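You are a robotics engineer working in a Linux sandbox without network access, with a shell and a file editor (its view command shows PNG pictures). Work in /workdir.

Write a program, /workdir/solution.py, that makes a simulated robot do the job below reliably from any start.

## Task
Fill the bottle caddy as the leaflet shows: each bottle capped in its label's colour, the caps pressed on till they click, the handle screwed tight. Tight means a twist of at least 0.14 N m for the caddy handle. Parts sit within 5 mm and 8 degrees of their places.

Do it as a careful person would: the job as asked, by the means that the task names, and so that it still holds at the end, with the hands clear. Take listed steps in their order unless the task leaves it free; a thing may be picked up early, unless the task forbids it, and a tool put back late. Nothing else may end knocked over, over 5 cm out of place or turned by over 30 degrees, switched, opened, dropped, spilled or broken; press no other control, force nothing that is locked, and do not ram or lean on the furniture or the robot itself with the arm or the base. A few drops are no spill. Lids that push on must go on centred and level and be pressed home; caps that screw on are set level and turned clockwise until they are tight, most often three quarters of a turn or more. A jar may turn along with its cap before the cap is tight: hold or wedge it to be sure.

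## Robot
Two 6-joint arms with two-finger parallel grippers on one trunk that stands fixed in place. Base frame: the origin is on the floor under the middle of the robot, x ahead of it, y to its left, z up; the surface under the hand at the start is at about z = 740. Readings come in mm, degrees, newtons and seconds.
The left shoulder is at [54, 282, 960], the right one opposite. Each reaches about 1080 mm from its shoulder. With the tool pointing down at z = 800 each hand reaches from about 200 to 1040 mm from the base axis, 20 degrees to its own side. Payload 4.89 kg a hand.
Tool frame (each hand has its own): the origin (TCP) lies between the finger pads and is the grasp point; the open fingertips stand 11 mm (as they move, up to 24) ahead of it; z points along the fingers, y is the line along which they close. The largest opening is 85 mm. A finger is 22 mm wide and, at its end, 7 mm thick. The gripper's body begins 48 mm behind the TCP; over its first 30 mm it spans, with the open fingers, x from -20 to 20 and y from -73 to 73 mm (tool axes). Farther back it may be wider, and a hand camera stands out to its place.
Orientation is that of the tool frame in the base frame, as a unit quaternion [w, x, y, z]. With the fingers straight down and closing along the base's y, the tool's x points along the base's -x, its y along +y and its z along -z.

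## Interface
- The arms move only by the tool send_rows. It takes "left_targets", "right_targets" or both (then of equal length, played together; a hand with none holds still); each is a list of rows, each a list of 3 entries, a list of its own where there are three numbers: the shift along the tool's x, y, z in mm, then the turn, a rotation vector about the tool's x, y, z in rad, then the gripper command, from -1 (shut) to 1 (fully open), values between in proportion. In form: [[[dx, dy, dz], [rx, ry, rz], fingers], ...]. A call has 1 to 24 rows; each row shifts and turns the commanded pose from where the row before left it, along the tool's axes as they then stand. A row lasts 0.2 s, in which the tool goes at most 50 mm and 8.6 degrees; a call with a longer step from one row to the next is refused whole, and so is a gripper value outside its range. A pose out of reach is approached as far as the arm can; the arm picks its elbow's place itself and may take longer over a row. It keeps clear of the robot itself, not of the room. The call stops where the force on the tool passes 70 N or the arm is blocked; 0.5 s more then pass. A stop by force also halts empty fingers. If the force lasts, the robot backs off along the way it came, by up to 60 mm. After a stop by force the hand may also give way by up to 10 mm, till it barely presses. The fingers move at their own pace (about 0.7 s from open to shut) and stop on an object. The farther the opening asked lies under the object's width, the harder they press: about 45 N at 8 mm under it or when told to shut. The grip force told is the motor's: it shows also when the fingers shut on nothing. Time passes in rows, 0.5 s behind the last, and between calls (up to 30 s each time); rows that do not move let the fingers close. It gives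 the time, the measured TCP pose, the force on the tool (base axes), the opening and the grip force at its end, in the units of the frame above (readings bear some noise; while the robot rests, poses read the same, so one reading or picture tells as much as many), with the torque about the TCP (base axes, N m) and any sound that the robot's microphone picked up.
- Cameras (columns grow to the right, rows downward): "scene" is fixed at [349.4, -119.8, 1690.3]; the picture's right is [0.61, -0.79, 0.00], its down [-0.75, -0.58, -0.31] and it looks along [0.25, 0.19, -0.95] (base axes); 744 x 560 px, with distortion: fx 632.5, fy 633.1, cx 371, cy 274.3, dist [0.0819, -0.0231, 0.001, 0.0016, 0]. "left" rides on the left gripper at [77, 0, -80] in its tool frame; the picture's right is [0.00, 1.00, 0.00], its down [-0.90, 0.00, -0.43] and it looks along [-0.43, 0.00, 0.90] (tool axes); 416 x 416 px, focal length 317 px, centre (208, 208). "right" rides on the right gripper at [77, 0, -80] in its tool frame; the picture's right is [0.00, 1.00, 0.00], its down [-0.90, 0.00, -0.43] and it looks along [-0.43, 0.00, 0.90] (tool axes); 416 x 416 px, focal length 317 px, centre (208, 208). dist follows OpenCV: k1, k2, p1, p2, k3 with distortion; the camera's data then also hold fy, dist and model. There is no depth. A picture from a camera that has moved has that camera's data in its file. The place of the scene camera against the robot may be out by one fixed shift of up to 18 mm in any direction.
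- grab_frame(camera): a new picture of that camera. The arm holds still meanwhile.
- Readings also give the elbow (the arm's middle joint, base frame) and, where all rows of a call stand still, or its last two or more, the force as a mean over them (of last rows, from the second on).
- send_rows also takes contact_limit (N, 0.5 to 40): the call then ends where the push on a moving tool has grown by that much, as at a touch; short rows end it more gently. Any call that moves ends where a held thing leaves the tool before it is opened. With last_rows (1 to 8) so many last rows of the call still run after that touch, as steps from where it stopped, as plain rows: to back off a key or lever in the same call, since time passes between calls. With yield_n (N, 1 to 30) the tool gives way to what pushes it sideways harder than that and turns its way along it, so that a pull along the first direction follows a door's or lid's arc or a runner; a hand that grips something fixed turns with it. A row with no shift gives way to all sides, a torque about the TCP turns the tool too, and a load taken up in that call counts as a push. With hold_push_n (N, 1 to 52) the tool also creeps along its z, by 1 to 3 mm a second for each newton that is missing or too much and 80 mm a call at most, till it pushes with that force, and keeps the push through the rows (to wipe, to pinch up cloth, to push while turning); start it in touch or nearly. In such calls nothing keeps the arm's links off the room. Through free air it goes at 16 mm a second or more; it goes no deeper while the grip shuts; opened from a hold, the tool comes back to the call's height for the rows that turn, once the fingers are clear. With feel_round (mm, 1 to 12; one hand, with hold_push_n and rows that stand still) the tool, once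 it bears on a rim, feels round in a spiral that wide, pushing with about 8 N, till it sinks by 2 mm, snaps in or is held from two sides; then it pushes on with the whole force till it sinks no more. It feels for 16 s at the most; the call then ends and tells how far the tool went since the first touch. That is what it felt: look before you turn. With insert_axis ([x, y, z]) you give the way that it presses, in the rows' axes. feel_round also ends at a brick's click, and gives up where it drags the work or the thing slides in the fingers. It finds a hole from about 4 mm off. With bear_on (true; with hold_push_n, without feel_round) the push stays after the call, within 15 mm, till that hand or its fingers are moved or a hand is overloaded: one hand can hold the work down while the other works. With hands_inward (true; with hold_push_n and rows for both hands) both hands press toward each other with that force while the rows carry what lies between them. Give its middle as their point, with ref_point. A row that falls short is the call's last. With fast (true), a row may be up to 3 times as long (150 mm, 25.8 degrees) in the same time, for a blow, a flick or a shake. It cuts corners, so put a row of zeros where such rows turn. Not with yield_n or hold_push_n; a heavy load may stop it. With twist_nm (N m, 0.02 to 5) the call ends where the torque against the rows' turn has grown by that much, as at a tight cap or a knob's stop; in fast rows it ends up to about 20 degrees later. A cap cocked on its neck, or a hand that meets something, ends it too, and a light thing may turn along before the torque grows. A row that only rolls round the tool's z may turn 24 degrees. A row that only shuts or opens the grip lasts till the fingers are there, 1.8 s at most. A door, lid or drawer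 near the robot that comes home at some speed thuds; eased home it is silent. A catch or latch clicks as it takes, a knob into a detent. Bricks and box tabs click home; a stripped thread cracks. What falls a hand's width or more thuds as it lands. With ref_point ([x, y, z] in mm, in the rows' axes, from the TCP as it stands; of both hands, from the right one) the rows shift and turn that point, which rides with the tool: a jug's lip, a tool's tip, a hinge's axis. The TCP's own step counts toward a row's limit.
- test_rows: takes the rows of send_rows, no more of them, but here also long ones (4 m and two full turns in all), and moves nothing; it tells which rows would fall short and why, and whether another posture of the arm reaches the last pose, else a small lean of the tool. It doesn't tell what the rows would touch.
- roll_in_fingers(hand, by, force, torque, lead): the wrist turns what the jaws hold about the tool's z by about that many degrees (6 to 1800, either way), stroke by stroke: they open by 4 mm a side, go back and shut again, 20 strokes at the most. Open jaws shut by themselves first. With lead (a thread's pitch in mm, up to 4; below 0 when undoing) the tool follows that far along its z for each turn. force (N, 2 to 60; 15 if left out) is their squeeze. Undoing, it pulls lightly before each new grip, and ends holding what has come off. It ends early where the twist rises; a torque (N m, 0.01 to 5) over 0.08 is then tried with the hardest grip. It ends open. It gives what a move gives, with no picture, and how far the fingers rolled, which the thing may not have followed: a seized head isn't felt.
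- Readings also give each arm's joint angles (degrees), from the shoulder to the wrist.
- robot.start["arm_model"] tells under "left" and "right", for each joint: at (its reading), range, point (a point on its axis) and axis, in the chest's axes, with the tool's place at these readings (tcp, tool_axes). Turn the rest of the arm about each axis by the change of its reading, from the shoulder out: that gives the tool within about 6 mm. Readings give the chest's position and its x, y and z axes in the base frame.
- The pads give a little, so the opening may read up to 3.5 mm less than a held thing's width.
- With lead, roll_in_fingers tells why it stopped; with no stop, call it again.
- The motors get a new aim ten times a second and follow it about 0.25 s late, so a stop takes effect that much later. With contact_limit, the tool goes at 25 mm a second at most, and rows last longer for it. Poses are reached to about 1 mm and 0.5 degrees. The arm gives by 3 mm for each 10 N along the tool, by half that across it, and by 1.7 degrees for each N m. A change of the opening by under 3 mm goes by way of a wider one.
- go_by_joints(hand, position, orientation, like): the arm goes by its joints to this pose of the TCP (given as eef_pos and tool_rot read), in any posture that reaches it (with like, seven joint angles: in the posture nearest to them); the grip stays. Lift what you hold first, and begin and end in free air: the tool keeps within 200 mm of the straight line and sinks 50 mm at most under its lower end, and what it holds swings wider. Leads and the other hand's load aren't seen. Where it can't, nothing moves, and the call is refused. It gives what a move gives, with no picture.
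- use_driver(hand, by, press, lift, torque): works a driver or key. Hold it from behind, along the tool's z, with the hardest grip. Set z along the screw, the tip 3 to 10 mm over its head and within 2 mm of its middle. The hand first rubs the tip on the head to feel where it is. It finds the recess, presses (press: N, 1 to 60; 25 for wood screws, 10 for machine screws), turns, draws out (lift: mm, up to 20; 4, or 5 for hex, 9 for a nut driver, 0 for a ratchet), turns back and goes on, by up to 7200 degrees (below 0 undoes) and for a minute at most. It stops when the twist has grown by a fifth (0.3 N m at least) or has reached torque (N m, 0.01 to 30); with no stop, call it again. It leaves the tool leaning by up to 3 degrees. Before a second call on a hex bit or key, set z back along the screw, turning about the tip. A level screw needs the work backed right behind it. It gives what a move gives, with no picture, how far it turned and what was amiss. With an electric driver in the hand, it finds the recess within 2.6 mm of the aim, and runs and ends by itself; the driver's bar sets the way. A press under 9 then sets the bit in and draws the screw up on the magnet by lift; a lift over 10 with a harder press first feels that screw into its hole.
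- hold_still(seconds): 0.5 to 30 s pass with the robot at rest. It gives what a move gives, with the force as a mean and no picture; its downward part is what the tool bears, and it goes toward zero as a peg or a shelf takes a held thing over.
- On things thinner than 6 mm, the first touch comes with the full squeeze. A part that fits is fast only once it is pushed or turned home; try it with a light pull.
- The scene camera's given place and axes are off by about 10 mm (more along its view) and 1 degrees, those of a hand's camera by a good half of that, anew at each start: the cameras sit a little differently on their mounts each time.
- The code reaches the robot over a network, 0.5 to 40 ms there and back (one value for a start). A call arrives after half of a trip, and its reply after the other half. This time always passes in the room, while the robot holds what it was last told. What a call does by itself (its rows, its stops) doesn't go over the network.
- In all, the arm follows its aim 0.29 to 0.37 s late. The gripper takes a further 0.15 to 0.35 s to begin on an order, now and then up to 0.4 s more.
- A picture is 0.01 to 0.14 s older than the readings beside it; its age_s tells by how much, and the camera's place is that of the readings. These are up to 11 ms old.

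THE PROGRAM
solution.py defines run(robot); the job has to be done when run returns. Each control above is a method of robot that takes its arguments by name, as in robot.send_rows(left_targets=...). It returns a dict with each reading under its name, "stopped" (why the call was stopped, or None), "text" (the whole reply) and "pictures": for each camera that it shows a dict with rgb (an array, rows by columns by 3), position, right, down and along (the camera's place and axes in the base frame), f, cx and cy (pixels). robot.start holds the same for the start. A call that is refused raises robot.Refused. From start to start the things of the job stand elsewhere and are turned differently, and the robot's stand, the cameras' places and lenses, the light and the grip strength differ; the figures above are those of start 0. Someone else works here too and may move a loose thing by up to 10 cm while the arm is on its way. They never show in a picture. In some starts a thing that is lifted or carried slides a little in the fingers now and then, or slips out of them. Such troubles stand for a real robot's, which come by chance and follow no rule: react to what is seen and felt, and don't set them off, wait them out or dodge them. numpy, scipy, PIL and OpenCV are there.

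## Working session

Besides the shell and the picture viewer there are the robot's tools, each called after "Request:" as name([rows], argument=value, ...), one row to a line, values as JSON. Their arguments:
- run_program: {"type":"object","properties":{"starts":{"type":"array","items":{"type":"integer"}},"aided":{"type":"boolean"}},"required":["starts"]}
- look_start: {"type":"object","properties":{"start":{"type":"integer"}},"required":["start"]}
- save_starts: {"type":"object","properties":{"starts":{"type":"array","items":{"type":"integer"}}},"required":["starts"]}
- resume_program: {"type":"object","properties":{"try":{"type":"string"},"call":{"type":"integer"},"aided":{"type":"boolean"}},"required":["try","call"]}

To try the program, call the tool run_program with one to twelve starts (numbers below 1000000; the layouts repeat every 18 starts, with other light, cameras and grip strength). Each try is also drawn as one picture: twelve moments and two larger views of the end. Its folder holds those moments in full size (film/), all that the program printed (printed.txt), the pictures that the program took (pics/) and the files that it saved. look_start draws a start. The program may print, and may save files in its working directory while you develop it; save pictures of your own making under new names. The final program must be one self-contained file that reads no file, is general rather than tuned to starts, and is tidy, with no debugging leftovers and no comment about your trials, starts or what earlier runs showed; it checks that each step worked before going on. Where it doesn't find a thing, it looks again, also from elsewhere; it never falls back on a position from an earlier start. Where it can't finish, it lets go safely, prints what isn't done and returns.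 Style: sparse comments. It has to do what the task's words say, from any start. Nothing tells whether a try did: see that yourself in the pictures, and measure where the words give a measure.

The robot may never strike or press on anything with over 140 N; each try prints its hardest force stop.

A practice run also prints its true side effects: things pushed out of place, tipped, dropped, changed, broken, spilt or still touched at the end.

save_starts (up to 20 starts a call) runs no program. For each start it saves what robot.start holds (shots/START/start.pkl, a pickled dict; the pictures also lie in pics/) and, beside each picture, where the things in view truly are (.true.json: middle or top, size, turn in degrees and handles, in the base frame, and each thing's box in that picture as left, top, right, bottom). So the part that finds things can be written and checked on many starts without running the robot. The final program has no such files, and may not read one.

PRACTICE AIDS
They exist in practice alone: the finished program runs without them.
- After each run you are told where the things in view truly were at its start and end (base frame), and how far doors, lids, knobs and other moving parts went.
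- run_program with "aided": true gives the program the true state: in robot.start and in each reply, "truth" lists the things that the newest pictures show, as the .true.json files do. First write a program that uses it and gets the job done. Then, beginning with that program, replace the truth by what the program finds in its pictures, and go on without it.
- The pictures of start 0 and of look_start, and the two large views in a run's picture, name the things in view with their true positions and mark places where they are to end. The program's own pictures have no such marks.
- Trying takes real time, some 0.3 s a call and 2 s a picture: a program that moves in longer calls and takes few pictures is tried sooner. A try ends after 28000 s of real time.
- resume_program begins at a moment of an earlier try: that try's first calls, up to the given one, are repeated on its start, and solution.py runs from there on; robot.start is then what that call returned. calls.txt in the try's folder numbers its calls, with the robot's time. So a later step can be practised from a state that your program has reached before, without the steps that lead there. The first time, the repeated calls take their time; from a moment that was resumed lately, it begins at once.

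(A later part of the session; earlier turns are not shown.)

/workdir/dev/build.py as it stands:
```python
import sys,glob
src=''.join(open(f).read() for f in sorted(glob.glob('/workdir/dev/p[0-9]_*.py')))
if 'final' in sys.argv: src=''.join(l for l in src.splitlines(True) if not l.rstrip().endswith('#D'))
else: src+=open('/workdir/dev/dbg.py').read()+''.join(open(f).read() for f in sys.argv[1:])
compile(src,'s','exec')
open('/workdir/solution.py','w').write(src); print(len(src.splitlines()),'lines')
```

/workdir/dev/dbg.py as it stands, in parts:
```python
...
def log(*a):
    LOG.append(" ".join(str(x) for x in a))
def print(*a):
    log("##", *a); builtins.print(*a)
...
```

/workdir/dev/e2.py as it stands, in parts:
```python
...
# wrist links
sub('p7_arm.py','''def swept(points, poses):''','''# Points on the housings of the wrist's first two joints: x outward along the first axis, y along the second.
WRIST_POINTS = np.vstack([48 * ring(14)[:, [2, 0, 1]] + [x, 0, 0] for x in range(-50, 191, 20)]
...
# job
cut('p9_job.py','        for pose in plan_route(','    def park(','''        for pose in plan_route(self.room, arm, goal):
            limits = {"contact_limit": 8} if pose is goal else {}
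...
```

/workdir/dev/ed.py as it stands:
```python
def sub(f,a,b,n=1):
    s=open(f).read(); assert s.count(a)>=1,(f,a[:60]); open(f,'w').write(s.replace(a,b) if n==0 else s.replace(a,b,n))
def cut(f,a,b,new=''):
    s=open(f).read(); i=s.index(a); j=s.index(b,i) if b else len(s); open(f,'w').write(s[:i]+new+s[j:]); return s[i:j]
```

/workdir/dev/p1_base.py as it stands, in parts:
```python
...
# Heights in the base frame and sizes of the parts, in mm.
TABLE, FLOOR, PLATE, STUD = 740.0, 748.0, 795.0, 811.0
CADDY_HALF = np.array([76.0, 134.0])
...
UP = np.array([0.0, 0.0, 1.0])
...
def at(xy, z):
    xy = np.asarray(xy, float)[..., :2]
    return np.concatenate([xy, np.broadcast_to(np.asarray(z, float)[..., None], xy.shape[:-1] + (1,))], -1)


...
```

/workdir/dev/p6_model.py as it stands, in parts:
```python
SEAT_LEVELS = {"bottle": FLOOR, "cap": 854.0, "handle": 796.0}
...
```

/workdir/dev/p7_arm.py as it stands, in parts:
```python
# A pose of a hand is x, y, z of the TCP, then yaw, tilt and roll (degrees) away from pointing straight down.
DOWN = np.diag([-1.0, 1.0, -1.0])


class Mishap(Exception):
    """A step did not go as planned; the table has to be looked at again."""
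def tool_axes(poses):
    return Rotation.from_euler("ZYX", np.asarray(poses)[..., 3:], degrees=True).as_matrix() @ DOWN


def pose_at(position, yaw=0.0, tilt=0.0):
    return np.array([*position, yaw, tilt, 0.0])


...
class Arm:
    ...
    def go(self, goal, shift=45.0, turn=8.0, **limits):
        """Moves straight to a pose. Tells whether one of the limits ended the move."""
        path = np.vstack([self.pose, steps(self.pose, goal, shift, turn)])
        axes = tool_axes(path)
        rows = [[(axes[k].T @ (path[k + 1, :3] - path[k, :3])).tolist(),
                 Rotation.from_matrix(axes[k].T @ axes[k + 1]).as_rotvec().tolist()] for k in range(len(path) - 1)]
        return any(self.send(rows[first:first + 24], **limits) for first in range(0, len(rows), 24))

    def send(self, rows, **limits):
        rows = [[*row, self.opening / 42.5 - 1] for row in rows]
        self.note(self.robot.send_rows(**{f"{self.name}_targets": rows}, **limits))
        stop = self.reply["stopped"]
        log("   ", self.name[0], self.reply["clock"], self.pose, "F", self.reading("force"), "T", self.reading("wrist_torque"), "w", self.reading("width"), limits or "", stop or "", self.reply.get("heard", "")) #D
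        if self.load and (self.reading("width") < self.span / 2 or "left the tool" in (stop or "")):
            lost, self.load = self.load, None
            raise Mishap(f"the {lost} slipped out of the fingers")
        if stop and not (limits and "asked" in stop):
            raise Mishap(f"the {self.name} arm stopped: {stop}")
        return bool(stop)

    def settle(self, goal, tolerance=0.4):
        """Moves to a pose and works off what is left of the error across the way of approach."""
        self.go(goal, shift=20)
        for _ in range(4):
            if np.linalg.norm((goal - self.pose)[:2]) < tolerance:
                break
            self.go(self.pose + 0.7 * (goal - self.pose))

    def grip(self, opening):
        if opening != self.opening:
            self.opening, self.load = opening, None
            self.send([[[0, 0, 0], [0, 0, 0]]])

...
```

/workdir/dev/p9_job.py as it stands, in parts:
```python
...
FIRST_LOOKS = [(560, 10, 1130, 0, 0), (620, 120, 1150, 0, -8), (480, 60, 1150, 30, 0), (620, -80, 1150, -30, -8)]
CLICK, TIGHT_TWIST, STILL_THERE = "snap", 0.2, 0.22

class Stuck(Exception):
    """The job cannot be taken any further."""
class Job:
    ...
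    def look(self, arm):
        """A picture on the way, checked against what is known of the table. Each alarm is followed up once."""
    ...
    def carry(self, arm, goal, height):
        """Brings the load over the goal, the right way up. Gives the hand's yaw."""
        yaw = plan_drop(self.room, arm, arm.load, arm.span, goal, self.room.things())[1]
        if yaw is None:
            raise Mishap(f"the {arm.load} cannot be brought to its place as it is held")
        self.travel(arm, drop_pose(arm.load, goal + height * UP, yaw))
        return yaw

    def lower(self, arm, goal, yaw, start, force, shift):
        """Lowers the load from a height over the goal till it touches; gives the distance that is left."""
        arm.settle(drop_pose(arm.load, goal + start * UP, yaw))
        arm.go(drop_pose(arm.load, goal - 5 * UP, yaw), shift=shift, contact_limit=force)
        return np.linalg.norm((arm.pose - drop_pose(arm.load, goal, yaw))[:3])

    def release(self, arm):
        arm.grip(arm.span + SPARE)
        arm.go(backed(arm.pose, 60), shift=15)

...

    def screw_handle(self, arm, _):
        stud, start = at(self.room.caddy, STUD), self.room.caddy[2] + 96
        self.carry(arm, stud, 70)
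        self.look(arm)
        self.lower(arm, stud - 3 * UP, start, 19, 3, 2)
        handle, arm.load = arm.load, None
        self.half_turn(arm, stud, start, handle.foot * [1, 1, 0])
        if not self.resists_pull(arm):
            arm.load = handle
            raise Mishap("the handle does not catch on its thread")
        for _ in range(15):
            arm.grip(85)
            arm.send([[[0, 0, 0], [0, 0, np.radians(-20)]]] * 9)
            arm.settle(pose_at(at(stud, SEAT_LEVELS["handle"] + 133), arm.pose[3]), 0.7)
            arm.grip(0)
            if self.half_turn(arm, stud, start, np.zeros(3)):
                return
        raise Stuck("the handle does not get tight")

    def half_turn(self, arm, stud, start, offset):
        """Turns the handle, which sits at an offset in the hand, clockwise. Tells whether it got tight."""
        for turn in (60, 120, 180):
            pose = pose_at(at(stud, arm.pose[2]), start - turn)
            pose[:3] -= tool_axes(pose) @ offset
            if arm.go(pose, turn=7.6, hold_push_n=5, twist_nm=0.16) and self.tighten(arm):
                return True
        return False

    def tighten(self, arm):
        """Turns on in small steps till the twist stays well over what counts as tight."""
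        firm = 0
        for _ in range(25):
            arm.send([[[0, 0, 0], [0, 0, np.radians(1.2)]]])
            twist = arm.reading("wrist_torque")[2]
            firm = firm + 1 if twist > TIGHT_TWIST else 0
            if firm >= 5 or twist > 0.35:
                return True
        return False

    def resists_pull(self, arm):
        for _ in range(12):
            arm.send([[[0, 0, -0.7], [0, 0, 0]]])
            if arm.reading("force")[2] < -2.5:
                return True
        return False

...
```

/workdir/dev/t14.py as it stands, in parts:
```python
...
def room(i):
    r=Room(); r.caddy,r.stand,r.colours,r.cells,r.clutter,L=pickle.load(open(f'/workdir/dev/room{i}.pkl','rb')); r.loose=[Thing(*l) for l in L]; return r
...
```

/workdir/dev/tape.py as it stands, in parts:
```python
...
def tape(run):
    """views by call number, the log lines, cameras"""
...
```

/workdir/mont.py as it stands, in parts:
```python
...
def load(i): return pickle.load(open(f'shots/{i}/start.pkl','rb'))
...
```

```bash
cd /workdir/dev; python3 - <<'E'
from ed import *
cut('p9_job.py','    def screw_handle(self','    def tighten(self','''    def screw_handle(self, arm, _):
        """Screws the handle on. It is tight after whole turns, so it is begun with its bar along the caddy."""
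        stud, start = at(self.room.caddy, STUD), self.room.caddy[2] + 90
        self.carry(arm, stud, 70)
        self.look(arm)
        self.lower(arm, stud - 3 * UP, start - 135, 19, 3, 2)
        handle, arm.load = arm.load, None
        # Turning backwards first lets it drop onto the start of the thread.
        self.turn_handle(arm, start + np.array([-90, -45, 0]), handle.foot * [1, 1, 0])
        self.turn_handle(arm, start - HALF_TURN, handle.foot * [1, 1, 0])
        if not self.resists_pull(arm):
            arm.load = handle
            raise Mishap("the handle does not catch on its thread")
        for _ in range(15):
            arm.grip(85)
            arm.send([[[0, 0, 0], [0, 0, np.radians(-20)]]] * 9)
            arm.settle(pose_at(at(stud, SEAT_LEVELS["handle"] + 133), arm.pose[3]), 0.7)
            arm.grip(0)
            if self.turn_handle(arm, start - HALF_TURN, np.zeros(3)):
                return
        raise Stuck("the handle does not get tight")

    def turn_handle(self, arm, yaws, offset):
        """Turns the handle, which sits at an offset in the hand, through the yaws. Tells whether it got tight."""
        for yaw in yaws:
            pose = pose_at(at(self.room.caddy, arm.pose[2]), yaw)
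            pose[:3] -= tool_axes(pose) @ offset
            if arm.go(pose, turn=7.6, hold_push_n=5, twist_nm=0.16) and self.tighten(arm):
                return True
        return False

''')
sub('p9_job.py','CLICK, TIGHT_TWIST','HALF_TURN = np.array([60, 120, 180])\nCLICK, TIGHT_TWIST')
E
cat > exp4.py <<'E'

import glob, json
class Spliced:
    """Serves the first calls from an earlier tape, the rest from the robot."""
    def __init__(s, robot):
        s.robot, s.Refused = robot, robot.Refused
        s.cfg = json.load(open('/workdir/dev/exp4.json'))
        for name in s.cfg["runs"]:
            s.T = pickle.load(open(f'/workdir/runs/{name}/tape.pkl', 'rb'))
            ks = [k for k, (n, kw, r) in enumerate(s.T) if n == "send_rows" and abs(r["clock"] - robot.start["clock"]) < 1.0
                  and np.allclose(r["right_eef_pos"] + r["left_eef_pos"], robot.start["right_eef_pos"] + robot.start["left_eef_pos"], atol=1.0)]
            if ks: break
        s.last, s.k, s.start = ks[-1], 0, s.T[0][2]
        builtins.print("splice", name, s.last)
    def __getattr__(s, name):
        def call(**kw):
            if s.k < s.last:
                s.k += 1
                assert s.T[s.k][0] == name, (s.k, name)
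                return s.T[s.k][2]
            return getattr(s.robot, name)(**kw)
        return call
class Over(BaseException): pass
plain_screw = Job.screw_handle
def screw(job, arm, hole):
    cfg = json.load(open('/workdir/dev/exp4.json'))
    arm.load.foot = arm.load.foot + cfg["error"]
    plain_screw(job, arm, hole)
    builtins.print("bar off", round((arm.pose[3] - job.room.caddy[2]) % 180 - 90, 1))
    job.release(arm)
    raise Over
Job.screw_handle = screw
taped_run = run
def run(robot):
    try: taped_run(Spliced(robot))
    except Over: pass
E
echo '{"runs":["019_start120"],"error":[0,0,0]}' > exp4.json; python3 build.py exp4.py
L=../runs/019_start120/log.txt; n=$(grep -n "take handle" $L | tail -1 | cut -d: -f1); tail -n +$n $L | head -28 | cut -c1-170; grep -n "" ../runs/019_start120/calls.txt | sed -n 490,512p | cut -c1-110
```

```text
1586 lines
take handle [ 623.8 -135.7  755. ] right [ 623.8 -135.7  888.8   88.6    0.     0. ] 11.1
    r 702.7 [ 400.1 -421.8 1131.    -0.2    0.5   -0.1] F [-0.2, 0.4, 0.4] T [0.0, -0.03, -0.01] w 30.9   
    # 469
    l 706.0 [ 399.1  421.5 1128.5    0.1    0.     0. ] F [-0.1, -0.6, -0.2] T [0.01, 0.01, 0.03] w 42.1   
    r 709.9 [ 621.9 -132.8  962.9   88.4   -0.2    0. ] F [0.1, 0.6, -0.5] T [-0.01, -0.01, 0.03] w 30.9   
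    pic 471
  seen [ 0.3 -0.7  0. ] 0.65 -0.3 True
    r 713.7 [ 624.9 -139.9  912.6   88.9   -0.1    0.1] F [-1.4, 0.3, 0.5] T [-0.01, 0.02, 0.02] w 30.9 {'contact_limit': 6}  
    pic 473
  seen [-0.1 -0.2  0. ] 0.66 0.1 True
    r 714.7 [ 624.5 -135.9  912.5   88.4    0.5   -0. ] F [0.0, -0.5, -0.5] T [-0.01, 0.02, -0.01] w 30.9   
    r 716.4 [ 623.5 -136.4  890.    88.9   -0.1    0.1] F [-0.8, 0.5, 0.1] T [0.0, 0.01, 0.03] w 30.9 {'contact_limit': 4}  
    pic 476
  seen [-0.1 -0.6  0. ] 0.62 0.0 True
    r 717.9 [ 623.5 -136.4  890.1   88.9   -0.1    0.1] F [-0.1, 1.0, 0.2] T [0.02, 0.01, 0.01] w 16.9   
    r 719.7 [ 623.4 -135.6  962.    88.9   -0.1    0.1] F [0.6, 0.1, 0.0] T [-0.04, 0.02, 0.0] w 16.9   
    # 479
    r 721.1 [ 623.3 -136.3 1035.    88.9   -0.1    0.1] F [-0.2, 1.0, -0.8] T [0.01, -0.01, 0.01] w 16.9   
    r 725.1 [ 711.5  117.7 1036.8   -0.2   -0.3    0. ] F [-0.1, 0.5, -0.3] T [-0.02, 0.0, 0.01] w 16.9   
    r 726.6 [ 710.3  120.8 1016.5   -0.2   -0.3    0. ] F [0.4, -0.5, -0.8] T [0.05, 0.01, 0.0] w 16.9 {'contact_limit': 8}  
    pic 482
    r 730.0 [710.9 120.2 961.5  96.3  -0.    0.5] F [-0.4, -0.7, -1.0] T [0.01, 0.01, 0.01] w 16.9   
    r 731.7 [709.9 121.  962.3  95.9  -0.6  -0.1] F [-0.1, 0.3, 0.1] T [0.02, 0.01, -0.02] w 16.9   
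    r 734.3 [709.9 121.2 947.   95.8   0.   -0.2] F [1.1, 0.7, 0.3] T [-0.01, -0.01, 0.01] w 16.9 {'contact_limit': 3} stopped in row 10 (right hand): the force on the to
    r 736.6 [710.2 120.3 941.7  35.9   0.3   0.2] F [-0.3, 0.4, -1.3] T [-0.02, -0.04, -0.01] w 16.9 {'hold_push_n': 5, 'twist_nm': 0.16}  
    r 738.9 [709.4 120.3 938.1 -23.5   0.2   0.1] F [-5.7, -0.2, 3.4] T [0.17, 0.25, 0.03] w 16.9 {'hold_push_n': 5, 'twist_nm': 0.16}  
    r 741.3 [709.7 120.5 937.9 -84.2   0.2   0.2] F [-0.3, 6.3, 3.6] T [0.21, 0.22, 0.03] w 16.9 {'hold_push_n': 5, 'twist_nm': 0.16}  
    # 489
490:490 743.1 s send_rows
491:491 743.9 s send_rows
492:492 744.8 s send_rows
493:493 745.7 s send_rows
494:494 746.5 s send_rows
495:495 747.4 s send_rows
496:496 749.7 s send_rows
497:497 752.2 s send_rows
498:498 753.0 s send_rows
499:499 753.9 s send_rows
500:500 754.8 s send_rows
501:501 755.6 s send_rows
502:502 756.5 s send_rows
503:503 758.2 s send_rows
504:504 760.4 s send_rows
505:505 762.7 s send_rows
506:506 765.0 s send_rows
507:507 766.8 s send_rows
508:508 769.3 s send_rows
509:509 770.2 s send_rows
510:510 772.2 s send_rows
511:511 774.5 s send_rows
512:512 776.8 s send_rows
```

Request:
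resume_program(try="019_start120", call=481)

```text
start 120: the program crashed; ended at 711 s after 0 calls; force stops 0; side effects: caddy handle is still touched; picture: runs/020_start120/film.png
truly, at the start (base frame, mm): bottle caddy middle [710.0, 120.0, 775.0], turned -90.0 degrees; small vinegar bottle middle [611.0, 354.0, 801.0], turned 99.0 degrees; small vinegar bottle middle [770.0, -59.0, 801.0], turned 4.0 degrees; small soy sauce bottle middle [698.0, -88.0, 801.0], turned 68.0 degrees; small soy sauce bottle middle [803.0, 332.0, 801.0], turned 129.0 degrees; small fish sauce bottle middle [879.0, 408.0, 801.0], turned 46.0 degrees; small fish sauce bottle middle [428.0, -79.0, 801.0], turned -159.0 degrees; small cooking oil bottle middle [445.0, 307.0, 801.0], turned 21.0 degrees; small cooking oil bottle middle [833.0, -157.0, 801.0], turned -95.0 degrees; bottle cap middle [833.0, 102.0, 749.0], turned -50.0 degrees; bottle cap middle [506.0, 426.0, 749.0], turned 130.0 degrees; bottle cap middle [523.0, -60.0, 749.0], turned -152.0 degrees; bottle cap middle [542.0, 237.0, 749.0], turned -148.0 degrees; bottle cap middle [536.0, -136.0, 749.0], turned 176.0 degrees; bottle cap middle [548.0, 150.0, 749.0], turned -4.0 degrees; bottle cap middle [568.0, 5.0, 749.0], turned -71.0 degrees
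truly, at the end (base frame, mm): bottle caddy middle [710.0, 120.0, 775.0], turned -90.0 degrees; small vinegar bottle middle [746.0, 214.0, 809.0], turned 98.0 degrees; small vinegar bottle middle [670.0, 215.0, 809.0], turned 4.0 degrees; small soy sauce bottle middle [672.0, 152.0, 809.0], turned 68.0 degrees; small soy sauce bottle middle [746.0, 153.0, 809.0], turned 130.0 degrees; small fish sauce bottle middle [747.0, 87.0, 809.0], turned 46.0 degrees; small fish sauce bottle middle [671.0, 89.0, 809.0], turned -162.0 degrees; small cooking oil bottle middle [747.0, 25.0, 809.0], turned 21.0 degrees; small cooking oil bottle middle [671.0, 23.0, 809.0], turned -95.0 degrees; bottle cap middle [670.0, 215.0, 863.0], turned -93.0 degrees; bottle cap middle [746.0, 214.0, 863.0], turned -172.0 degrees; bottle cap middle [672.0, 152.0, 863.0], turned -152.0 degrees; bottle cap middle [746.0, 153.0, 863.0], turned -147.0 degrees; bottle cap middle [671.0, 88.0, 864.0], turned 170.0 degrees; bottle cap middle [747.0, 87.0, 863.0], turned -3.0 degrees; bottle cap middle [671.0, 23.0, 864.0], turned -64.0 degrees
Traceback (most recent call last):
  File "solution.py", line 1585, in run
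    try: taped_run(Spliced(robot))
                   ~~~~~~~^^^^^^^
  File "solution.py", line 1563, in __init__
    s.last, s.k, s.start = ks[-1], 0, s.T[0][2]
                           ~~^^^^
IndexError: list index out of range
```

```bash
cd /workdir/dev; python3 - <<'E'
from ed import *
cut('exp4.py','        for name in s.cfg["runs"]:','    def __getattr__','''        s.T = pickle.load(open(f'/workdir/runs/{s.cfg["run"]}/tape.pkl', 'rb'))
        s.last, s.k, s.start = s.cfg["call"], 0, s.T[0][2]
        builtins.print("splice", [(robot.start[k], s.T[s.last][2][k]) for k in ("right_eef_pos",)])
''')
E
echo '{"run":"019_start120","call":481,"error":[0,0,0]}' > exp4.json; python3 build.py exp4.py
```

```text
1582 lines
```

Request:
resume_program(try="019_start120", call=481)

```text
start 120: the program ran to its end; ended at 809 s after 36 calls; force stops 0; side effects: none; picture: runs/021_start120/film.png
truly, at the start (base frame, mm): bottle caddy middle [710.0, 120.0, 775.0], turned -90.0 degrees; small vinegar bottle middle [611.0, 354.0, 801.0], turned 99.0 degrees; small vinegar bottle middle [770.0, -59.0, 801.0], turned 4.0 degrees; small soy sauce bottle middle [698.0, -88.0, 801.0], turned 68.0 degrees; small soy sauce bottle middle [803.0, 332.0, 801.0], turned 129.0 degrees; small fish sauce bottle middle [879.0, 408.0, 801.0], turned 46.0 degrees; small fish sauce bottle middle [428.0, -79.0, 801.0], turned -159.0 degrees; small cooking oil bottle middle [445.0, 307.0, 801.0], turned 21.0 degrees; small cooking oil bottle middle [833.0, -157.0, 801.0], turned -95.0 degrees; bottle cap middle [833.0, 102.0, 749.0], turned -50.0 degrees; bottle cap middle [506.0, 426.0, 749.0], turned 130.0 degrees; bottle cap middle [523.0, -60.0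, 749.0], turned -152.0 degrees; bottle cap middle [542.0, 237.0, 749.0], turned -148.0 degrees; bottle cap middle [536.0, -136.0, 749.0], turned 176.0 degrees; bottle cap middle [548.0, 150.0, 749.0], turned -4.0 degrees; bottle cap middle [568.0, 5.0, 749.0], turned -71.0 degrees
truly, at the end (base frame, mm): bottle caddy middle [710.0, 120.0, 775.0], turned -90.0 degrees; small vinegar bottle middle [746.0, 214.0, 809.0], turned 98.0 degrees; small vinegar bottle middle [670.0, 215.0, 809.0], turned 4.0 degrees; small soy sauce bottle middle [672.0, 152.0, 809.0], turned 68.0 degrees; small soy sauce bottle middle [746.0, 153.0, 809.0], turned 130.0 degrees; small fish sauce bottle middle [747.0, 87.0, 809.0], turned 46.0 degrees; small fish sauce bottle middle [671.0, 89.0, 809.0], turned -162.0 degrees; small cooking oil bottle middle [747.0, 25.0, 809.0], turned 21.0 degrees; small cooking oil bottle middle [671.0, 23.0, 809.0], turned -95.0 degrees; bottle cap middle [670.0, 215.0, 863.0], turned -93.0 degrees; bottle cap middle [746.0, 214.0, 863.0], turned -172.0 degrees; bottle cap middle [672.0, 152.0, 863.0], turned -152.0 degrees; bottle cap middle [746.0, 153.0, 863.0], turned -147.0 degrees; bottle cap middle [671.0, 88.0, 864.0], turned 170.0 degrees; bottle cap middle [747.0, 87.0, 863.0], turned -3.0 degrees; bottle cap middle [671.0, 23.0, 864.0], turned -64.0 degrees
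splice [([708.7, 125.0, 1028.1], [710.3, 120.8, 1016.5])]
Looking again: the blue cap is no longer where it was.
Looking again: the handle slipped out of the fingers.
Stopped: the handle cannot be reached.
Not done: handle.
```

```bash
cd /workdir/dev; cat > hl.sh <<'E'
L=$(ls -d ../runs/*/ | tail -1)log.txt; n=$(grep -n "pic" $L | tail -1 | cut -d: -f1); tail -n +$n $L | grep -v "#" | head -${1:-12} | sed "s/'hold_push_n': 5, 'twist_nm': 0.16/push/" | cut -c1-140; echo ...; tail -9 $L | cut -c1-120 | grep -v "#" | head -5
E
sh hl.sh 16
```

```text
    pic 516
caddy [(array([709.9, 119.8,  -0.1]), np.float64(0.42630385487528344)), (array([710. , 119.8,  -0.1]), np.float64(0.5280575539568345))]
  seat cap 4 True 1.0
  seat cap 7 True 1.0
  seat bottle 1 True 0.0
  seat cap 1 True 1.0
  seat bottle 7 True 0.0
  seat cap 7 True 1.0
  seat bottle 4 True 0.0
  seat cap 4 True 1.0
  seat cap 0 True 1.0
  seat cap 6 True 1.0
  seat bottle 0 True 0.0
  seat cap 0 True 1.0
  seat cap 3 True 1.0
  seat bottle 3 True 0.0
...
   cand handle [ 532.7 -197.   803.6] [ 0.9 -0.   0.4] 0.16
   cand handle [ 568.3 -374.1  803.6] [0.2 0.9 0.4] 0.18
   cand handle [707.3 152.5 818.6] [ 0.1  1.  -0.2] 0.48

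survey [486, 489, 491, 493, 495, 498, 500, 504, 506, 508, 510, 512, 514, 516] lacking {}
```

```bash
cd /workdir/dev; L=../runs/021_start120/log.txt; n=$(grep -n "pic 482" $L | cut -d: -f1); tail -n +$n $L | head -8 | cut -c1-260; sed -n 476,484p ../runs/021_start120/calls.txt; ls ../runs/021_start120 ../runs/021_start120/pics | head -20
```

```text
    pic 482
    r 744.0 [708.5 124.3 972.8 -44.3  -0.2   0.4] F [0.2, 0.0, -0.6] T [0.0, 0.0, 0.0] w 0.0   
## Looking again: the handle slipped out of the fingers.
    r 746.0 [ 619.6  112.3 1133.3    0.     0.1    0. ] F [-0.9, 0.2, -0.1] T [0.01, 0.0, 0.01] w 0.0   
    r 746.9 [ 620.   109.2 1129.2   -0.1    0.1    0.1] F [-0.4, -0.5, -0.8] T [0.01, 0.01, 0.01] w 0.0 {'contact_limit': 8}  
    pic 486
    r 748.5 [ 710.2   91.8 1030.4   -0.2    9.6   -0. ] F [-0.8, -0.7, 0.2] T [0.01, 0.0, 0.0] w 0.0   
    r 749.4 [ 712.4   91.1 1026.4   -0.2    9.6   -0.1] F [0.4, -0.3, -0.1] T [0.0, -0.01, 0.01] w 0.0 {'contact_limit': 8}  
476 716.4 s grab_frame
477 717.9 s send_rows
478 719.7 s send_rows
479 721.1 s send_rows
480 725.1 s send_rows
481 711.8 s send_rows
482 741.8 s grab_frame
483 744.0 s send_rows
484 746.0 s send_rows
../runs/021_start120:
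calls.txt
film
film.png
log.txt
pics
printed.txt
solution.py
tape.pkl

../runs/021_start120/pics:
530_right.json
530_right.png
534_right.json
534_right.png
538_right.json
538_right.png
540_right.json
540_right.png
542_right.json
```

View /workdir/runs/021_start120/film.png

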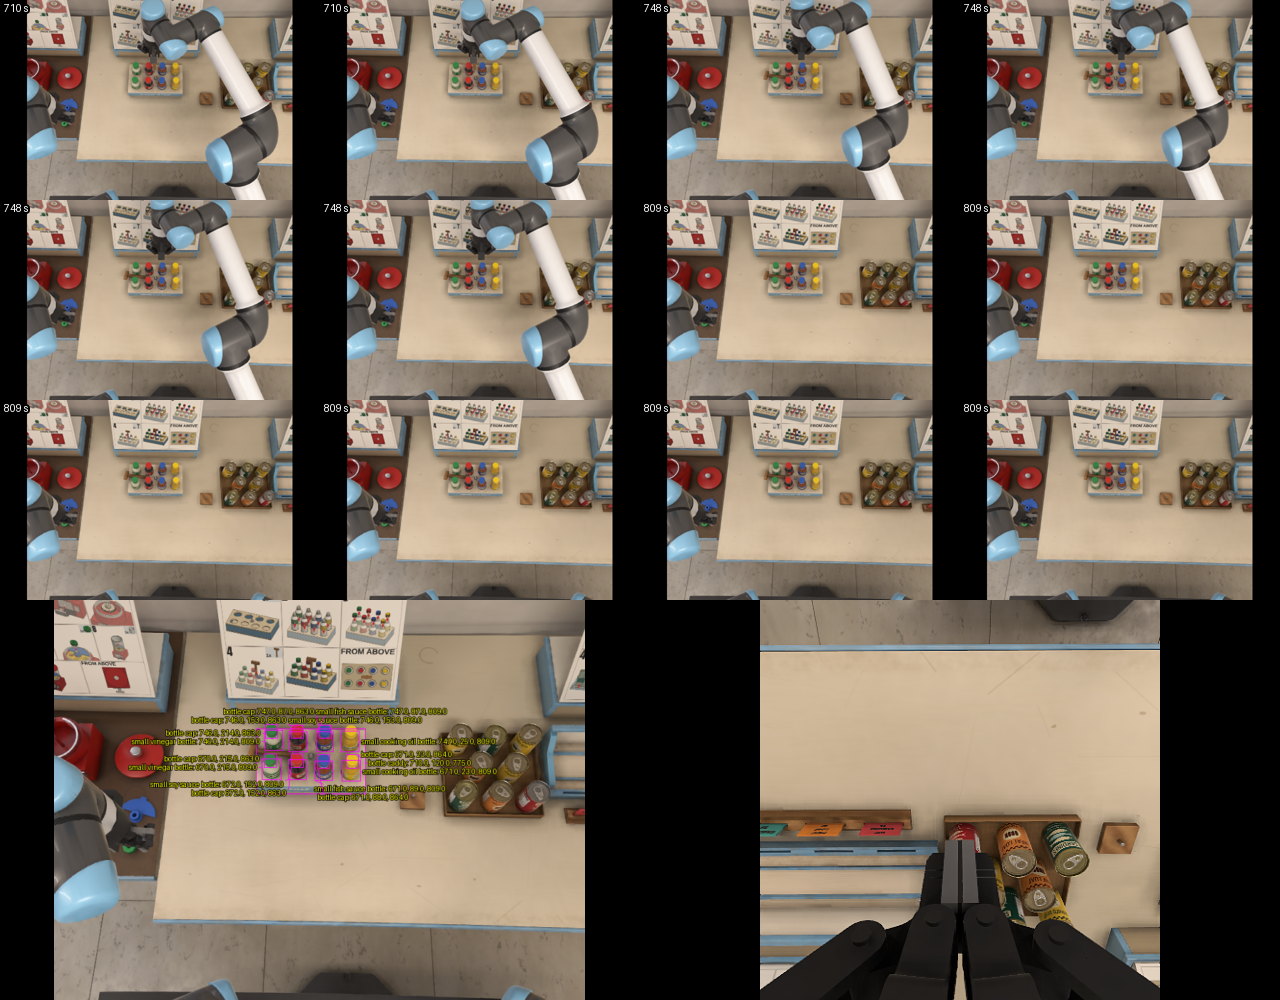

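```bash
cd /workdir/dev; sed -n 466,470p ../runs/019_start120/calls.txt; echo '{"run":"019_start120","call":468,"error":[0,0,0]}' > exp4.json; cat > hl.sh <<'E'
L=$(ls -d ../runs/*/ | tail -1)log.txt; n=$(grep -n "twist_nm" $L | head -1 | cut -d: -f1); tail -n +$((n-3)) $L | grep -v " # " | head -${1:-12} | sed "s/'hold_push_n': 5, 'twist_nm': 0.16/push/" | cut -c1-140; echo ... $(grep -c twist_nm $L); tail -7 $L | cut -c1-120 | grep -v " # " | head -3
E
```

```text
466 701.3 s send_rows
467 701.3 s grab_frame
468 702.7 s send_rows
469 706.0 s send_rows
470 709.9 s send_rows
```

Request:
resume_program(try="019_start120", call=468)

```text
start 120: the program ran to its end; ended at 915 s after 131 calls; force stops 0; side effects: none; picture: runs/022_start120/film.png
truly, at the start (base frame, mm): bottle caddy middle [710.0, 120.0, 775.0], turned -90.0 degrees; small vinegar bottle middle [611.0, 354.0, 801.0], turned 99.0 degrees; small vinegar bottle middle [770.0, -59.0, 801.0], turned 4.0 degrees; small soy sauce bottle middle [698.0, -88.0, 801.0], turned 68.0 degrees; small soy sauce bottle middle [803.0, 332.0, 801.0], turned 129.0 degrees; small fish sauce bottle middle [879.0, 408.0, 801.0], turned 46.0 degrees; small fish sauce bottle middle [428.0, -79.0, 801.0], turned -159.0 degrees; small cooking oil bottle middle [445.0, 307.0, 801.0], turned 21.0 degrees; small cooking oil bottle middle [833.0, -157.0, 801.0], turned -95.0 degrees; bottle cap middle [833.0, 102.0, 749.0], turned -50.0 degrees; bottle cap middle [506.0, 426.0, 749.0], turned 130.0 degrees; bottle cap middle [523.0, -60.0, 749.0], turned -152.0 degrees; bottle cap middle [542.0, 237.0, 749.0], turned -148.0 degrees; bottle cap middle [536.0, -136.0, 749.0], turned 176.0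 degrees; bottle cap middle [548.0, 150.0, 749.0], turned -4.0 degrees; bottle cap middle [568.0, 5.0, 749.0], turned -71.0 degrees
truly, at the end (base frame, mm): bottle caddy middle [710.0, 120.0, 775.0], turned -90.0 degrees; small vinegar bottle middle [746.0, 214.0, 809.0], turned 98.0 degrees; small vinegar bottle middle [670.0, 215.0, 809.0], turned 4.0 degrees; small soy sauce bottle middle [672.0, 152.0, 809.0], turned 68.0 degrees; small soy sauce bottle middle [746.0, 153.0, 809.0], turned 130.0 degrees; small fish sauce bottle middle [747.0, 87.0, 809.0], turned 46.0 degrees; small fish sauce bottle middle [671.0, 88.0, 809.0], turned -162.0 degrees; small cooking oil bottle middle [747.0, 25.0, 809.0], turned 21.0 degrees; small cooking oil bottle middle [671.0, 22.0, 809.0], turned -95.0 degrees; bottle cap middle [670.0, 215.0, 863.0], turned -93.0 degrees; bottle cap middle [746.0, 214.0, 863.0], turned -172.0 degrees; bottle cap middle [672.0, 152.0, 863.0], turned -152.0 degrees; bottle cap middle [746.0, 153.0, 863.0], turned -147.0 degrees; bottle cap middle [671.0, 88.0, 864.0], turned 170.0 degrees; bottle cap middle [747.0, 87.0, 863.0], turned -3.0 degrees; bottle cap middle [671.0, 23.0, 864.0], turned -64.0 degrees
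splice [([404.7, -422.1, 1139.1], [400.1, -421.8, 1131.0])]
Looking again: the blue cap is no longer where it was.
bar off -31.3
```

```bash
cd /workdir/dev; sh hl.sh 14
```

```text
    r 749.7 [709.8 118.9 960.3 -45.1  -0.5   0.2] F [-0.5, 0.4, 0.2] T [0.02, -0.01, -0.03] w 16.8   
    r 752.2 [711.2 118.5 946.5 -45.1  -0.   -0.1] F [-0.7, -0.2, -0.1] T [0.01, 0.0, 0.0] w 16.8 {'contact_limit': 3} stopped in row 10 (rig
    r 754.0 [712.6 120.  946.4   0.   -0.2   0. ] F [0.8, -0.2, 5.6] T [0.06, -0.07, -0.03] w 16.8 {push}  
    r 755.9 [710.2 121.  942.9  45.2   0.5   0.1] F [0.3, -0.2, -1.3] T [-0.02, 0.03, -0.02] w 16.8 {push}  
    r 757.3 [710.3 120.5 937.4  62.7   0.3  -0.1] F [0.7, 0.5, 1.1] T [-0.01, 0.06, -0.21] w 17.1 {push} stopped in row 5 (right hand): the 
    r 758.2 [710.2 120.4 937.4  62.3   0.3  -0.2] F [2.7, 0.8, -0.7] T [0.0, -0.04, 0.01] w 17.1   
    r 759.3 [710.2 120.4 937.4  60.9   0.3  -0.2] F [3.8, 1.4, 0.5] T [0.02, 0.03, 0.02] w 17.1   
    r 760.2 [710.3 120.4 937.4  59.8   0.3  -0.2] F [0.3, -0.5, -0.3] T [0.02, 0.03, 0.05] w 17.1   
    r 761.0 [710.2 120.4 937.4  58.3   0.3  -0.2] F [3.6, 0.7, -0.7] T [0.02, 0.04, 0.01] w 17.1   
    r 761.9 [710.2 120.4 937.4  57.3   0.3  -0.2] F [3.5, 0.7, -0.5] T [-0.03, 0.01, 0.04] w 17.1   
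    r 762.8 [710.3 120.4 937.4  55.9   0.4  -0.2] F [1.1, 0.6, -0.5] T [-0.01, 0.02, 0.06] w 17.1   
    r 763.6 [710.4 120.5 937.4  54.9   0.3  -0.1] F [1.1, 0.1, 0.6] T [-0.03, 0.0, 0.05] w 17.1   
    r 764.5 [710.4 120.3 937.4  53.7   0.3  -0.1] F [1.3, 2.3, -0.4] T [0.0, 0.01, 0.04] w 17.1   
    r 765.4 [710.4 120.4 937.3  52.3   0.3  -0.1] F [1.0, 0.7, 0.7] T [0.01, 0.02, 0.04] w 17.1   
... 28
    r 910.0 [709.8 119.9 929.5  61.   -0.1  -0.1] F [-0.4, -1.7, -0.4] T [0.0, -0.02, 0.22] w 16.5   
    r 910.9 [710.  119.8 929.5  60.    0.1  -0.1] F [-2.9, -0.1, 0.4] T [0.05, -0.01, 0.26] w 16.5   
    r 911.8 [709.9 119.8 929.5  58.7  -0.1  -0.1] F [-0.5, -1.1, 2.5] T [0.0, -0.01, 0.45] w 17.1   
```

```bash
cd /workdir/dev; cp old019/p9_job.py /tmp/old9.py; python3 - <<'E'
from ed import *
old=open('/tmp/old9.py').read(); i=old.index('    def screw_handle(self'); j=old.index('    def tighten(self')
cut('p9_job.py','    def screw_handle(self','    def tighten(self',old[i:j])
sub('p9_job.py','HALF_TURN = np.array([60, 120, 180])\n','')
sub('p9_job.py','''        stud, start = at(self.room.caddy, STUD), self.room.caddy[2] + 96
''','''        """Screws the handle on. It is tight after whole turns, so it is set on with its bar along the caddy."""
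        stud, start = at(self.room.caddy, STUD), self.room.caddy[2] + 90
''')
sub('p9_job.py','''        handle, arm.load = arm.load, None
        self.half''','''        arm.send([[[0, 0, 0], [0, 0, 0]]] * 5, hold_push_n=5, feel_round=3)
        log("feel", arm.reply["text"][:700]) #D
        handle, arm.load = arm.load, None
        self.half''')
E
python3 build.py exp4.py; sed -i 's/n-3/n-6/' hl.sh
```

```text
1581 lines
```

Request:
resume_program(try="019_start120", call=468)

```text
start 120: the program ran to its end; ended at 1265 s after 396 calls; force stops 0; side effects: none; picture: runs/023_start120/film.png
truly, at the start (base frame, mm): bottle caddy middle [710.0, 120.0, 775.0], turned -90.0 degrees; small vinegar bottle middle [611.0, 354.0, 801.0], turned 99.0 degrees; small vinegar bottle middle [770.0, -59.0, 801.0], turned 4.0 degrees; small soy sauce bottle middle [698.0, -88.0, 801.0], turned 68.0 degrees; small soy sauce bottle middle [803.0, 332.0, 801.0], turned 129.0 degrees; small fish sauce bottle middle [879.0, 408.0, 801.0], turned 46.0 degrees; small fish sauce bottle middle [428.0, -79.0, 801.0], turned -159.0 degrees; small cooking oil bottle middle [445.0, 307.0, 801.0], turned 21.0 degrees; small cooking oil bottle middle [833.0, -157.0, 801.0], turned -95.0 degrees; bottle cap middle [833.0, 102.0, 749.0], turned -50.0 degrees; bottle cap middle [506.0, 426.0, 749.0], turned 130.0 degrees; bottle cap middle [523.0, -60.0, 749.0], turned -152.0 degrees; bottle cap middle [542.0, 237.0, 749.0], turned -148.0 degrees; bottle cap middle [536.0, -136.0, 749.0], turned 176.0 degrees; bottle cap middle [548.0, 150.0, 749.0], turned -4.0 degrees; bottle cap middle [568.0, 5.0, 749.0], turned -71.0 degrees
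truly, at the end (base frame, mm): bottle caddy middle [700.0, 124.0, 775.0], turned -90.0 degrees; small vinegar bottle middle [737.0, 219.0, 809.0], turned 100.0 degrees; small vinegar bottle middle [661.0, 219.0, 809.0], turned 5.0 degrees; small soy sauce bottle middle [661.0, 157.0, 809.0], turned 69.0 degrees; small soy sauce bottle middle [737.0, 157.0, 809.0], turned 130.0 degrees; small fish sauce bottle middle [737.0, 92.0, 809.0], turned 46.0 degrees; small fish sauce bottle middle [661.0, 93.0, 809.0], turned -161.0 degrees; small cooking oil bottle middle [737.0, 29.0, 809.0], turned 21.0 degrees; small cooking oil bottle middle [661.0, 27.0, 809.0], turned -95.0 degrees; bottle cap middle [661.0, 219.0, 863.0], turned -92.0 degrees; bottle cap middle [737.0, 219.0, 863.0], turned -170.0 degrees; bottle cap middle [661.0, 157.0, 863.0], turned -152.0 degrees; bottle cap middle [737.0, 157.0, 863.0], turned -147.0 degrees; bottle cap middle [661.0, 93.0, 864.0], turned 171.0 degrees; bottle cap middle [737.0, 92.0, 863.0], turned -3.0 degrees; bottle cap middle [661.0, 27.0, 864.0], turned -66.0 degrees
splice [([404.7, -422.1, 1139.1], [400.1, -421.8, 1131.0])]
Looking again: the blue cap is no longer where it was.
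Looking again: the right arm stopped: stopped in row 5 (right hand): it sank and bears again, or is held from two sides; the commanded pose is now the measured one.
Looking again: the handle slipped out of the fingers.
Looking again: the left arm stopped: stopped in row 5 (left hand): it sank and bears again, or is held from two sides; the commanded pose is now the measured one.
Looking again: the handle slipped out of the fingers.
Looking again: the left arm stopped: stopped in row 5 (left hand): it sank and bears again, or is held from two sides; the commanded pose is now the measured one.
Looking again: the left arm stopped: stopped in row 5 (left hand): it sank and bears again, or is held from two sides; the commanded pose is now the measured one.
Stopped: the left arm stopped: stopped in row 5 (left hand): it sank and bears again, or is held from two sides; the commanded pose is now the measured one.
Not done: handle.
```

```bash
cd /workdir/dev; L=$(ls -d ../runs/*/ | tail -1)log.txt; n=$(grep -n "feel_round" $L | head -1 | cut -d: -f1); tail -n +$((n-2)) $L | grep -v " # " | head -16 | cut -c1-420
```

```text
    r 752.3 [709.6 121.4 947.   89.8   0.2   0.2] F [-0.3, 0.3, -0.1] T [0.02, -0.02, 0.0] w 16.7 {'contact_limit': 3} stopped in row 11 (right hand): the force on the tool changed by as much as was asked; the commanded pose now lies on the row's line, as far along as the tool got 
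    r 757.2 [709.8 119.9 938.1  89.9   0.6  -0. ] F [0.3, -0.6, -0.2] T [-0.06, 0.09, -0.04] w 16.7 {'hold_push_n': 5, 'feel_round': 3} stopped in row 5 (right hand): it sank and bears again, or is held from two sides; the commanded pose is now the measured one 
## Looking again: the right arm stopped: stopped in row 5 (right hand): it sank and bears again, or is held from two sides; the commanded pose is now the measured one.
    r 758.7 [709.3 120.6 999.2  89.8   0.5  -0.2] F [-0.1, 0.7, 0.1] T [-0.02, 0.01, 0.03] w 16.7   
    r 759.5 [ 708.3  120.5 1004.    89.8    0.5   -0.2] F [0.7, -0.1, -0.9] T [-0.02, -0.01, -0.02] w 16.7   
    r 762.6 [ 621.9  110.1 1129.4    0.2   -0.1   -0. ] F [-0.3, -0.5, -0.6] T [0.02, 0.01, 0.01] w 16.7   
    pic 493
    r 764.2 [ 684.3   96.4 1090.    -0.2    7.1    0.2] F [0.0, 0.5, 0.4] T [0.03, 0.02, 0.01] w 16.7   
    r 765.1 [ 686.3   95.2 1087.9   -0.2    7.1    0.2] F [0.5, -0.5, -0.4] T [0.02, 0.02, 0.02] w 16.7 {'contact_limit': 8}  
    pic 496
    r 766.9 [ 762.4   -0.7 1099.3  -20.     0.2    0.1] F [-1.0, 0.0, -0.8] T [-0.03, 0.01, -0.01] w 16.7   
    pic 498
    r 768.8 [ 799.2 -146.  1100.5    0.    -0.1   -0.1] F [-0.4, 0.1, -0.7] T [0.03, 0.0, 0.05] w 16.7   
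    r 769.7 [ 800.4 -149.8 1100.3    0.    -0.1   -0.1] F [0.6, 0.2, -0.1] T [0.06, 0.02, 0.05] w 16.7 {'contact_limit': 8}  
    pic 501
    r 771.6 [ 627.1 -143.2 1081.4    0.    -0.1   -0.1] F [-0.4, 0.5, -0.9] T [-0.02, -0.03, 0.01] w 16.7   
```

```bash
cd /workdir/dev; L=../runs/023_start120/log.txt; n=$(grep -n "feel_round" $L | head -1 | cut -d: -f1); tail -n +$n $L | grep -v " # \|pic\|seat\|hollow\|^$" | python3 -c "
import sys,re
L=sys.stdin.read().split('\n'); keep=set()
for i,l in enumerate(L):
    if l.startswith('##') or l.startswith('take') or 'feel_round' in l:
        keep|={i}
    if 'slipped' in l: keep|={i-1,i-2,i-3}
    if 'feel_round' in l: keep|={i-1,i+2}
    if l.startswith('caddy'): keep.add(i)
for i in sorted(keep): print(L[i][:175])
" | head -52
```

```text
    r 757.2 [709.8 119.9 938.1  89.9   0.6  -0. ] F [0.3, -0.6, -0.2] T [-0.06, 0.09, -0.04] w 16.7 {'hold_push_n': 5, 'feel_round': 3} stopped in row 5 (right hand): it sank 
## Looking again: the right arm stopped: stopped in row 5 (right hand): it sank and bears again, or is held from two sides; the commanded pose is now the measured one.
    r 758.7 [709.3 120.6 999.2  89.8   0.5  -0.2] F [-0.1, 0.7, 0.1] T [-0.02, 0.01, 0.03] w 16.7   
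caddy [(array([708.9, 118.3,   0.2]), np.float64(0.4857142857142857)), (array([708.9, 118.3,   0.2]), np.float64(0.5670103092783505))]
take handle [439.1  -1.2 740. ] left [439.1  -1.2 873.8  -0.1   0.    0. ] 12.0
  seen [-0.3 -0.1  0. ] 0.97 0.0 True
    l 834.2 [440.8   0.7 873.5  -0.2  -0.3   0.2] F [-0.2, -0.2, 0.0] T [-0.02, -0.01, 0.03] w 17.2   
    l 836.2 [440.6   0.1 931.3  -0.2  -0.3   0.2] F [-0.1, 0.2, -0.3] T [0.02, 0.05, 0.04] w 0.0  stopped in row 7 (left hand): the held thing left the tool; the commanded pos
## Looking again: the handle slipped out of the fingers.
caddy [(array([708.7, 118.3,   0.1]), np.float64(0.467680608365019)), (array([708.8, 118.3,   0.1]), np.float64(0.5724962630792227))]
take handle [440.8   1.8 740. ] left [440.8   1.8 873.8   3.5   0.    0. ] 12.0
    l 906.6 [707.  118.4 944.5  90.3   0.5  -0.2] F [-0.3, -1.4, 0.8] T [-0.01, -0.05, 0.01] w 16.7 {'contact_limit': 3} stopped in row 10 (left hand): the force on the tool c
    l 913.1 [708.7 119.3 935.5  90.3   0.6   0.4] F [-0.3, 0.5, 0.8] T [0.03, -0.04, 0.02] w 16.7 {'hold_push_n': 5, 'feel_round': 3} stopped in row 5 (left hand): it sank and
## Looking again: the left arm stopped: stopped in row 5 (left hand): it sank and bears again, or is held from two sides; the commanded pose is now the measured one.
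    l 914.4 [708.5 120.7 995.7  90.3   0.6   0.5] F [0.9, 0.3, -0.8] T [0.0, 0.01, -0.04] w 16.7   
caddy [(array([705.5, 119.4,   0. ]), np.float64(0.4573560767590618)), (array([705.6, 119.4,   0. ]), np.float64(0.500669344042838))]
take handle [440.2  -0.1 740. ] left [440.2  -0.1 873.8   0.1   0.    0. ] 12.0
  seen [-0.2  0.1  0. ] 0.99 -0.0 True
    l 982.2 [440.7   0.2 873.5   0.2   0.1  -0.1] F [-0.3, 0.2, -0.7] T [0.0, 0.03, 0.0] w 16.3   
    l 984.4 [438.4  -1.7 947.    0.2   0.1  -0.1] F [0.1, 0.6, 0.6] T [0.0, -0.05, 0.0] w 0.1  stopped in row 6 (left hand): the held thing left the tool; the commanded pose i
## Looking again: the handle slipped out of the fingers.
caddy [(array([705.4, 119.4,  -0. ]), np.float64(0.4681960375391032)), (array([705.5, 119.4,  -0. ]), np.float64(0.5974025974025974))]
take handle [433.8  -0.8 740. ] left [433.8  -0.8 873.8 -10.2   0.    0. ] 11.9
    l 1056.8 [705.5 120.3 948.   90.2  -0.3  -0.2] F [0.2, 0.4, -0.5] T [-0.03, 0.02, -0.02] w 17.0 {'contact_limit': 3} stopped in row 8 (left hand): the force on the tool ch
    l 1059.6 [705.6 120.5 939.9  90.2  -0.2   0.1] F [0.6, -0.6, 1.0] T [0.01, -0.04, 0.0] w 17.0 {'hold_push_n': 5, 'feel_round': 3} stopped in row 5 (left hand): it sank and
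## Looking again: the left arm stopped: stopped in row 5 (left hand): it sank and bears again, or is held from two sides; the commanded pose is now the measured one.
    l 1061.1 [ 706.3  121.7 1000.2   90.2   -0.3    0.2] F [-0.2, -0.3, -0.6] T [0.02, 0.0, 0.03] w 17.0   
caddy [(array([703.9, 120.6,  -0.1]), np.float64(0.513953488372093)), (array([703.9, 120.6,  -0.1]), np.float64(0.5924308588064047))]
take handle [439.8   0.9 740. ] left [439.8   0.9 873.8   0.    0.    0. ] 12.0
    l 1147.8 [704.3 121.5 938.   89.8   0.3  -0. ] F [-0.5, -1.1, -0.3] T [-0.02, 0.09, -0.01] w 16.6 {'contact_limit': 3}  
    l 1151.9 [703.2 120.5 936.6  89.6   0.2  -0.4] F [3.8, -0.6, -2.0] T [-0.05, -0.06, 0.0] w 16.6 {'hold_push_n': 5, 'feel_round': 3} stopped in row 5 (left hand): it sank a
## Looking again: the left arm stopped: stopped in row 5 (left hand): it sank and bears again, or is held from two sides; the commanded pose is now the measured one.
    l 1153.1 [703.6 120.7 997.4  89.6   0.2  -0.4] F [0.1, 0.8, -0.5] T [0.0, 0.01, 0.0] w 16.6   
caddy [(array([702.8, 122.7,  -0.1]), np.float64(0.5043010752688172)), (array([702.9, 122.7,  -0.1]), np.float64(0.6244604316546762))]
take handle [440.2  -0.6 740. ] left [440.2  -0.6 873.8   0.3   0.    0. ] 12.0
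    l 1235.4 [701.9 123.4 945.5  90.   -0.3   0. ] F [-0.1, -0.1, 0.0] T [-0.03, 0.0, 0.02] w 16.9 {'contact_limit': 3} stopped in row 11 (left hand): the force on the tool ch
    l 1242.5 [702.7 122.2 936.6  90.   -1.1  -0.1] F [-1.3, 0.5, -0.2] T [-0.04, -0.01, 0.01] w 16.9 {'hold_push_n': 5, 'feel_round': 3} stopped in row 5 (left hand): it sank 
## Stopped: the left arm stopped: stopped in row 5 (left hand): it sank and bears again, or is held from two sides; the commanded pose is now the measured one.
    l 1244.0 [702.3 121.8 997.   90.   -1.1  -0.1] F [0.5, 0.1, -0.5] T [0.01, 0.01, -0.01] w 16.9   
## Not done: handle.
```

```bash
cd /workdir/dev; python3 - <<'E'
from ed import *
sub('p9_job.py','"""Screws the handle on. It is tight after whole turns, so it is set on with its bar along the caddy."""','"""Sets the handle on its thread with the bar along the caddy, and screws it tight by half turns."""')
cut('p9_job.py','        self.lower(arm, stud - 3 * UP','        handle, arm.load = arm.load, None','''        if self.lower(arm, at(stud, THREAD_START), start, 25, 3, 2) > 4:
            arm.send([STILL] * 5, hold_push_n=5, feel_round=3)
''')
sub('p1_base.py','TABLE, FLOOR, PLATE, STUD = 740.0, 748.0, 795.0, 811.0','TABLE, FLOOR, PLATE, THREAD_START, STUD = 740.0, 748.0, 795.0, 802.0, 811.0')
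sub('p7_arm.py','''DOWN = np.diag([-1.0, 1.0, -1.0])
''','''DOWN = np.diag([-1.0, 1.0, -1.0])
STILL = [[0, 0, 0], [0, 0, 0]]
''')
sub('p7_arm.py','self.send([[[0, 0, 0], [0, 0, 0]]])','self.send([STILL])')
sub('p7_arm.py','''        if stop and not (limits and "asked" in stop):''','''        if stop and not (limits and "asked" in stop) and "feel_round" not in limits:''')
E
python3 build.py exp4.py; echo '{"run":"019_start120","call":468,"error":[1.5,-1.5,0]}' > exp4.json; sed -i 's/n-6/n-3/' hl.sh
```

```text
1581 lines
```

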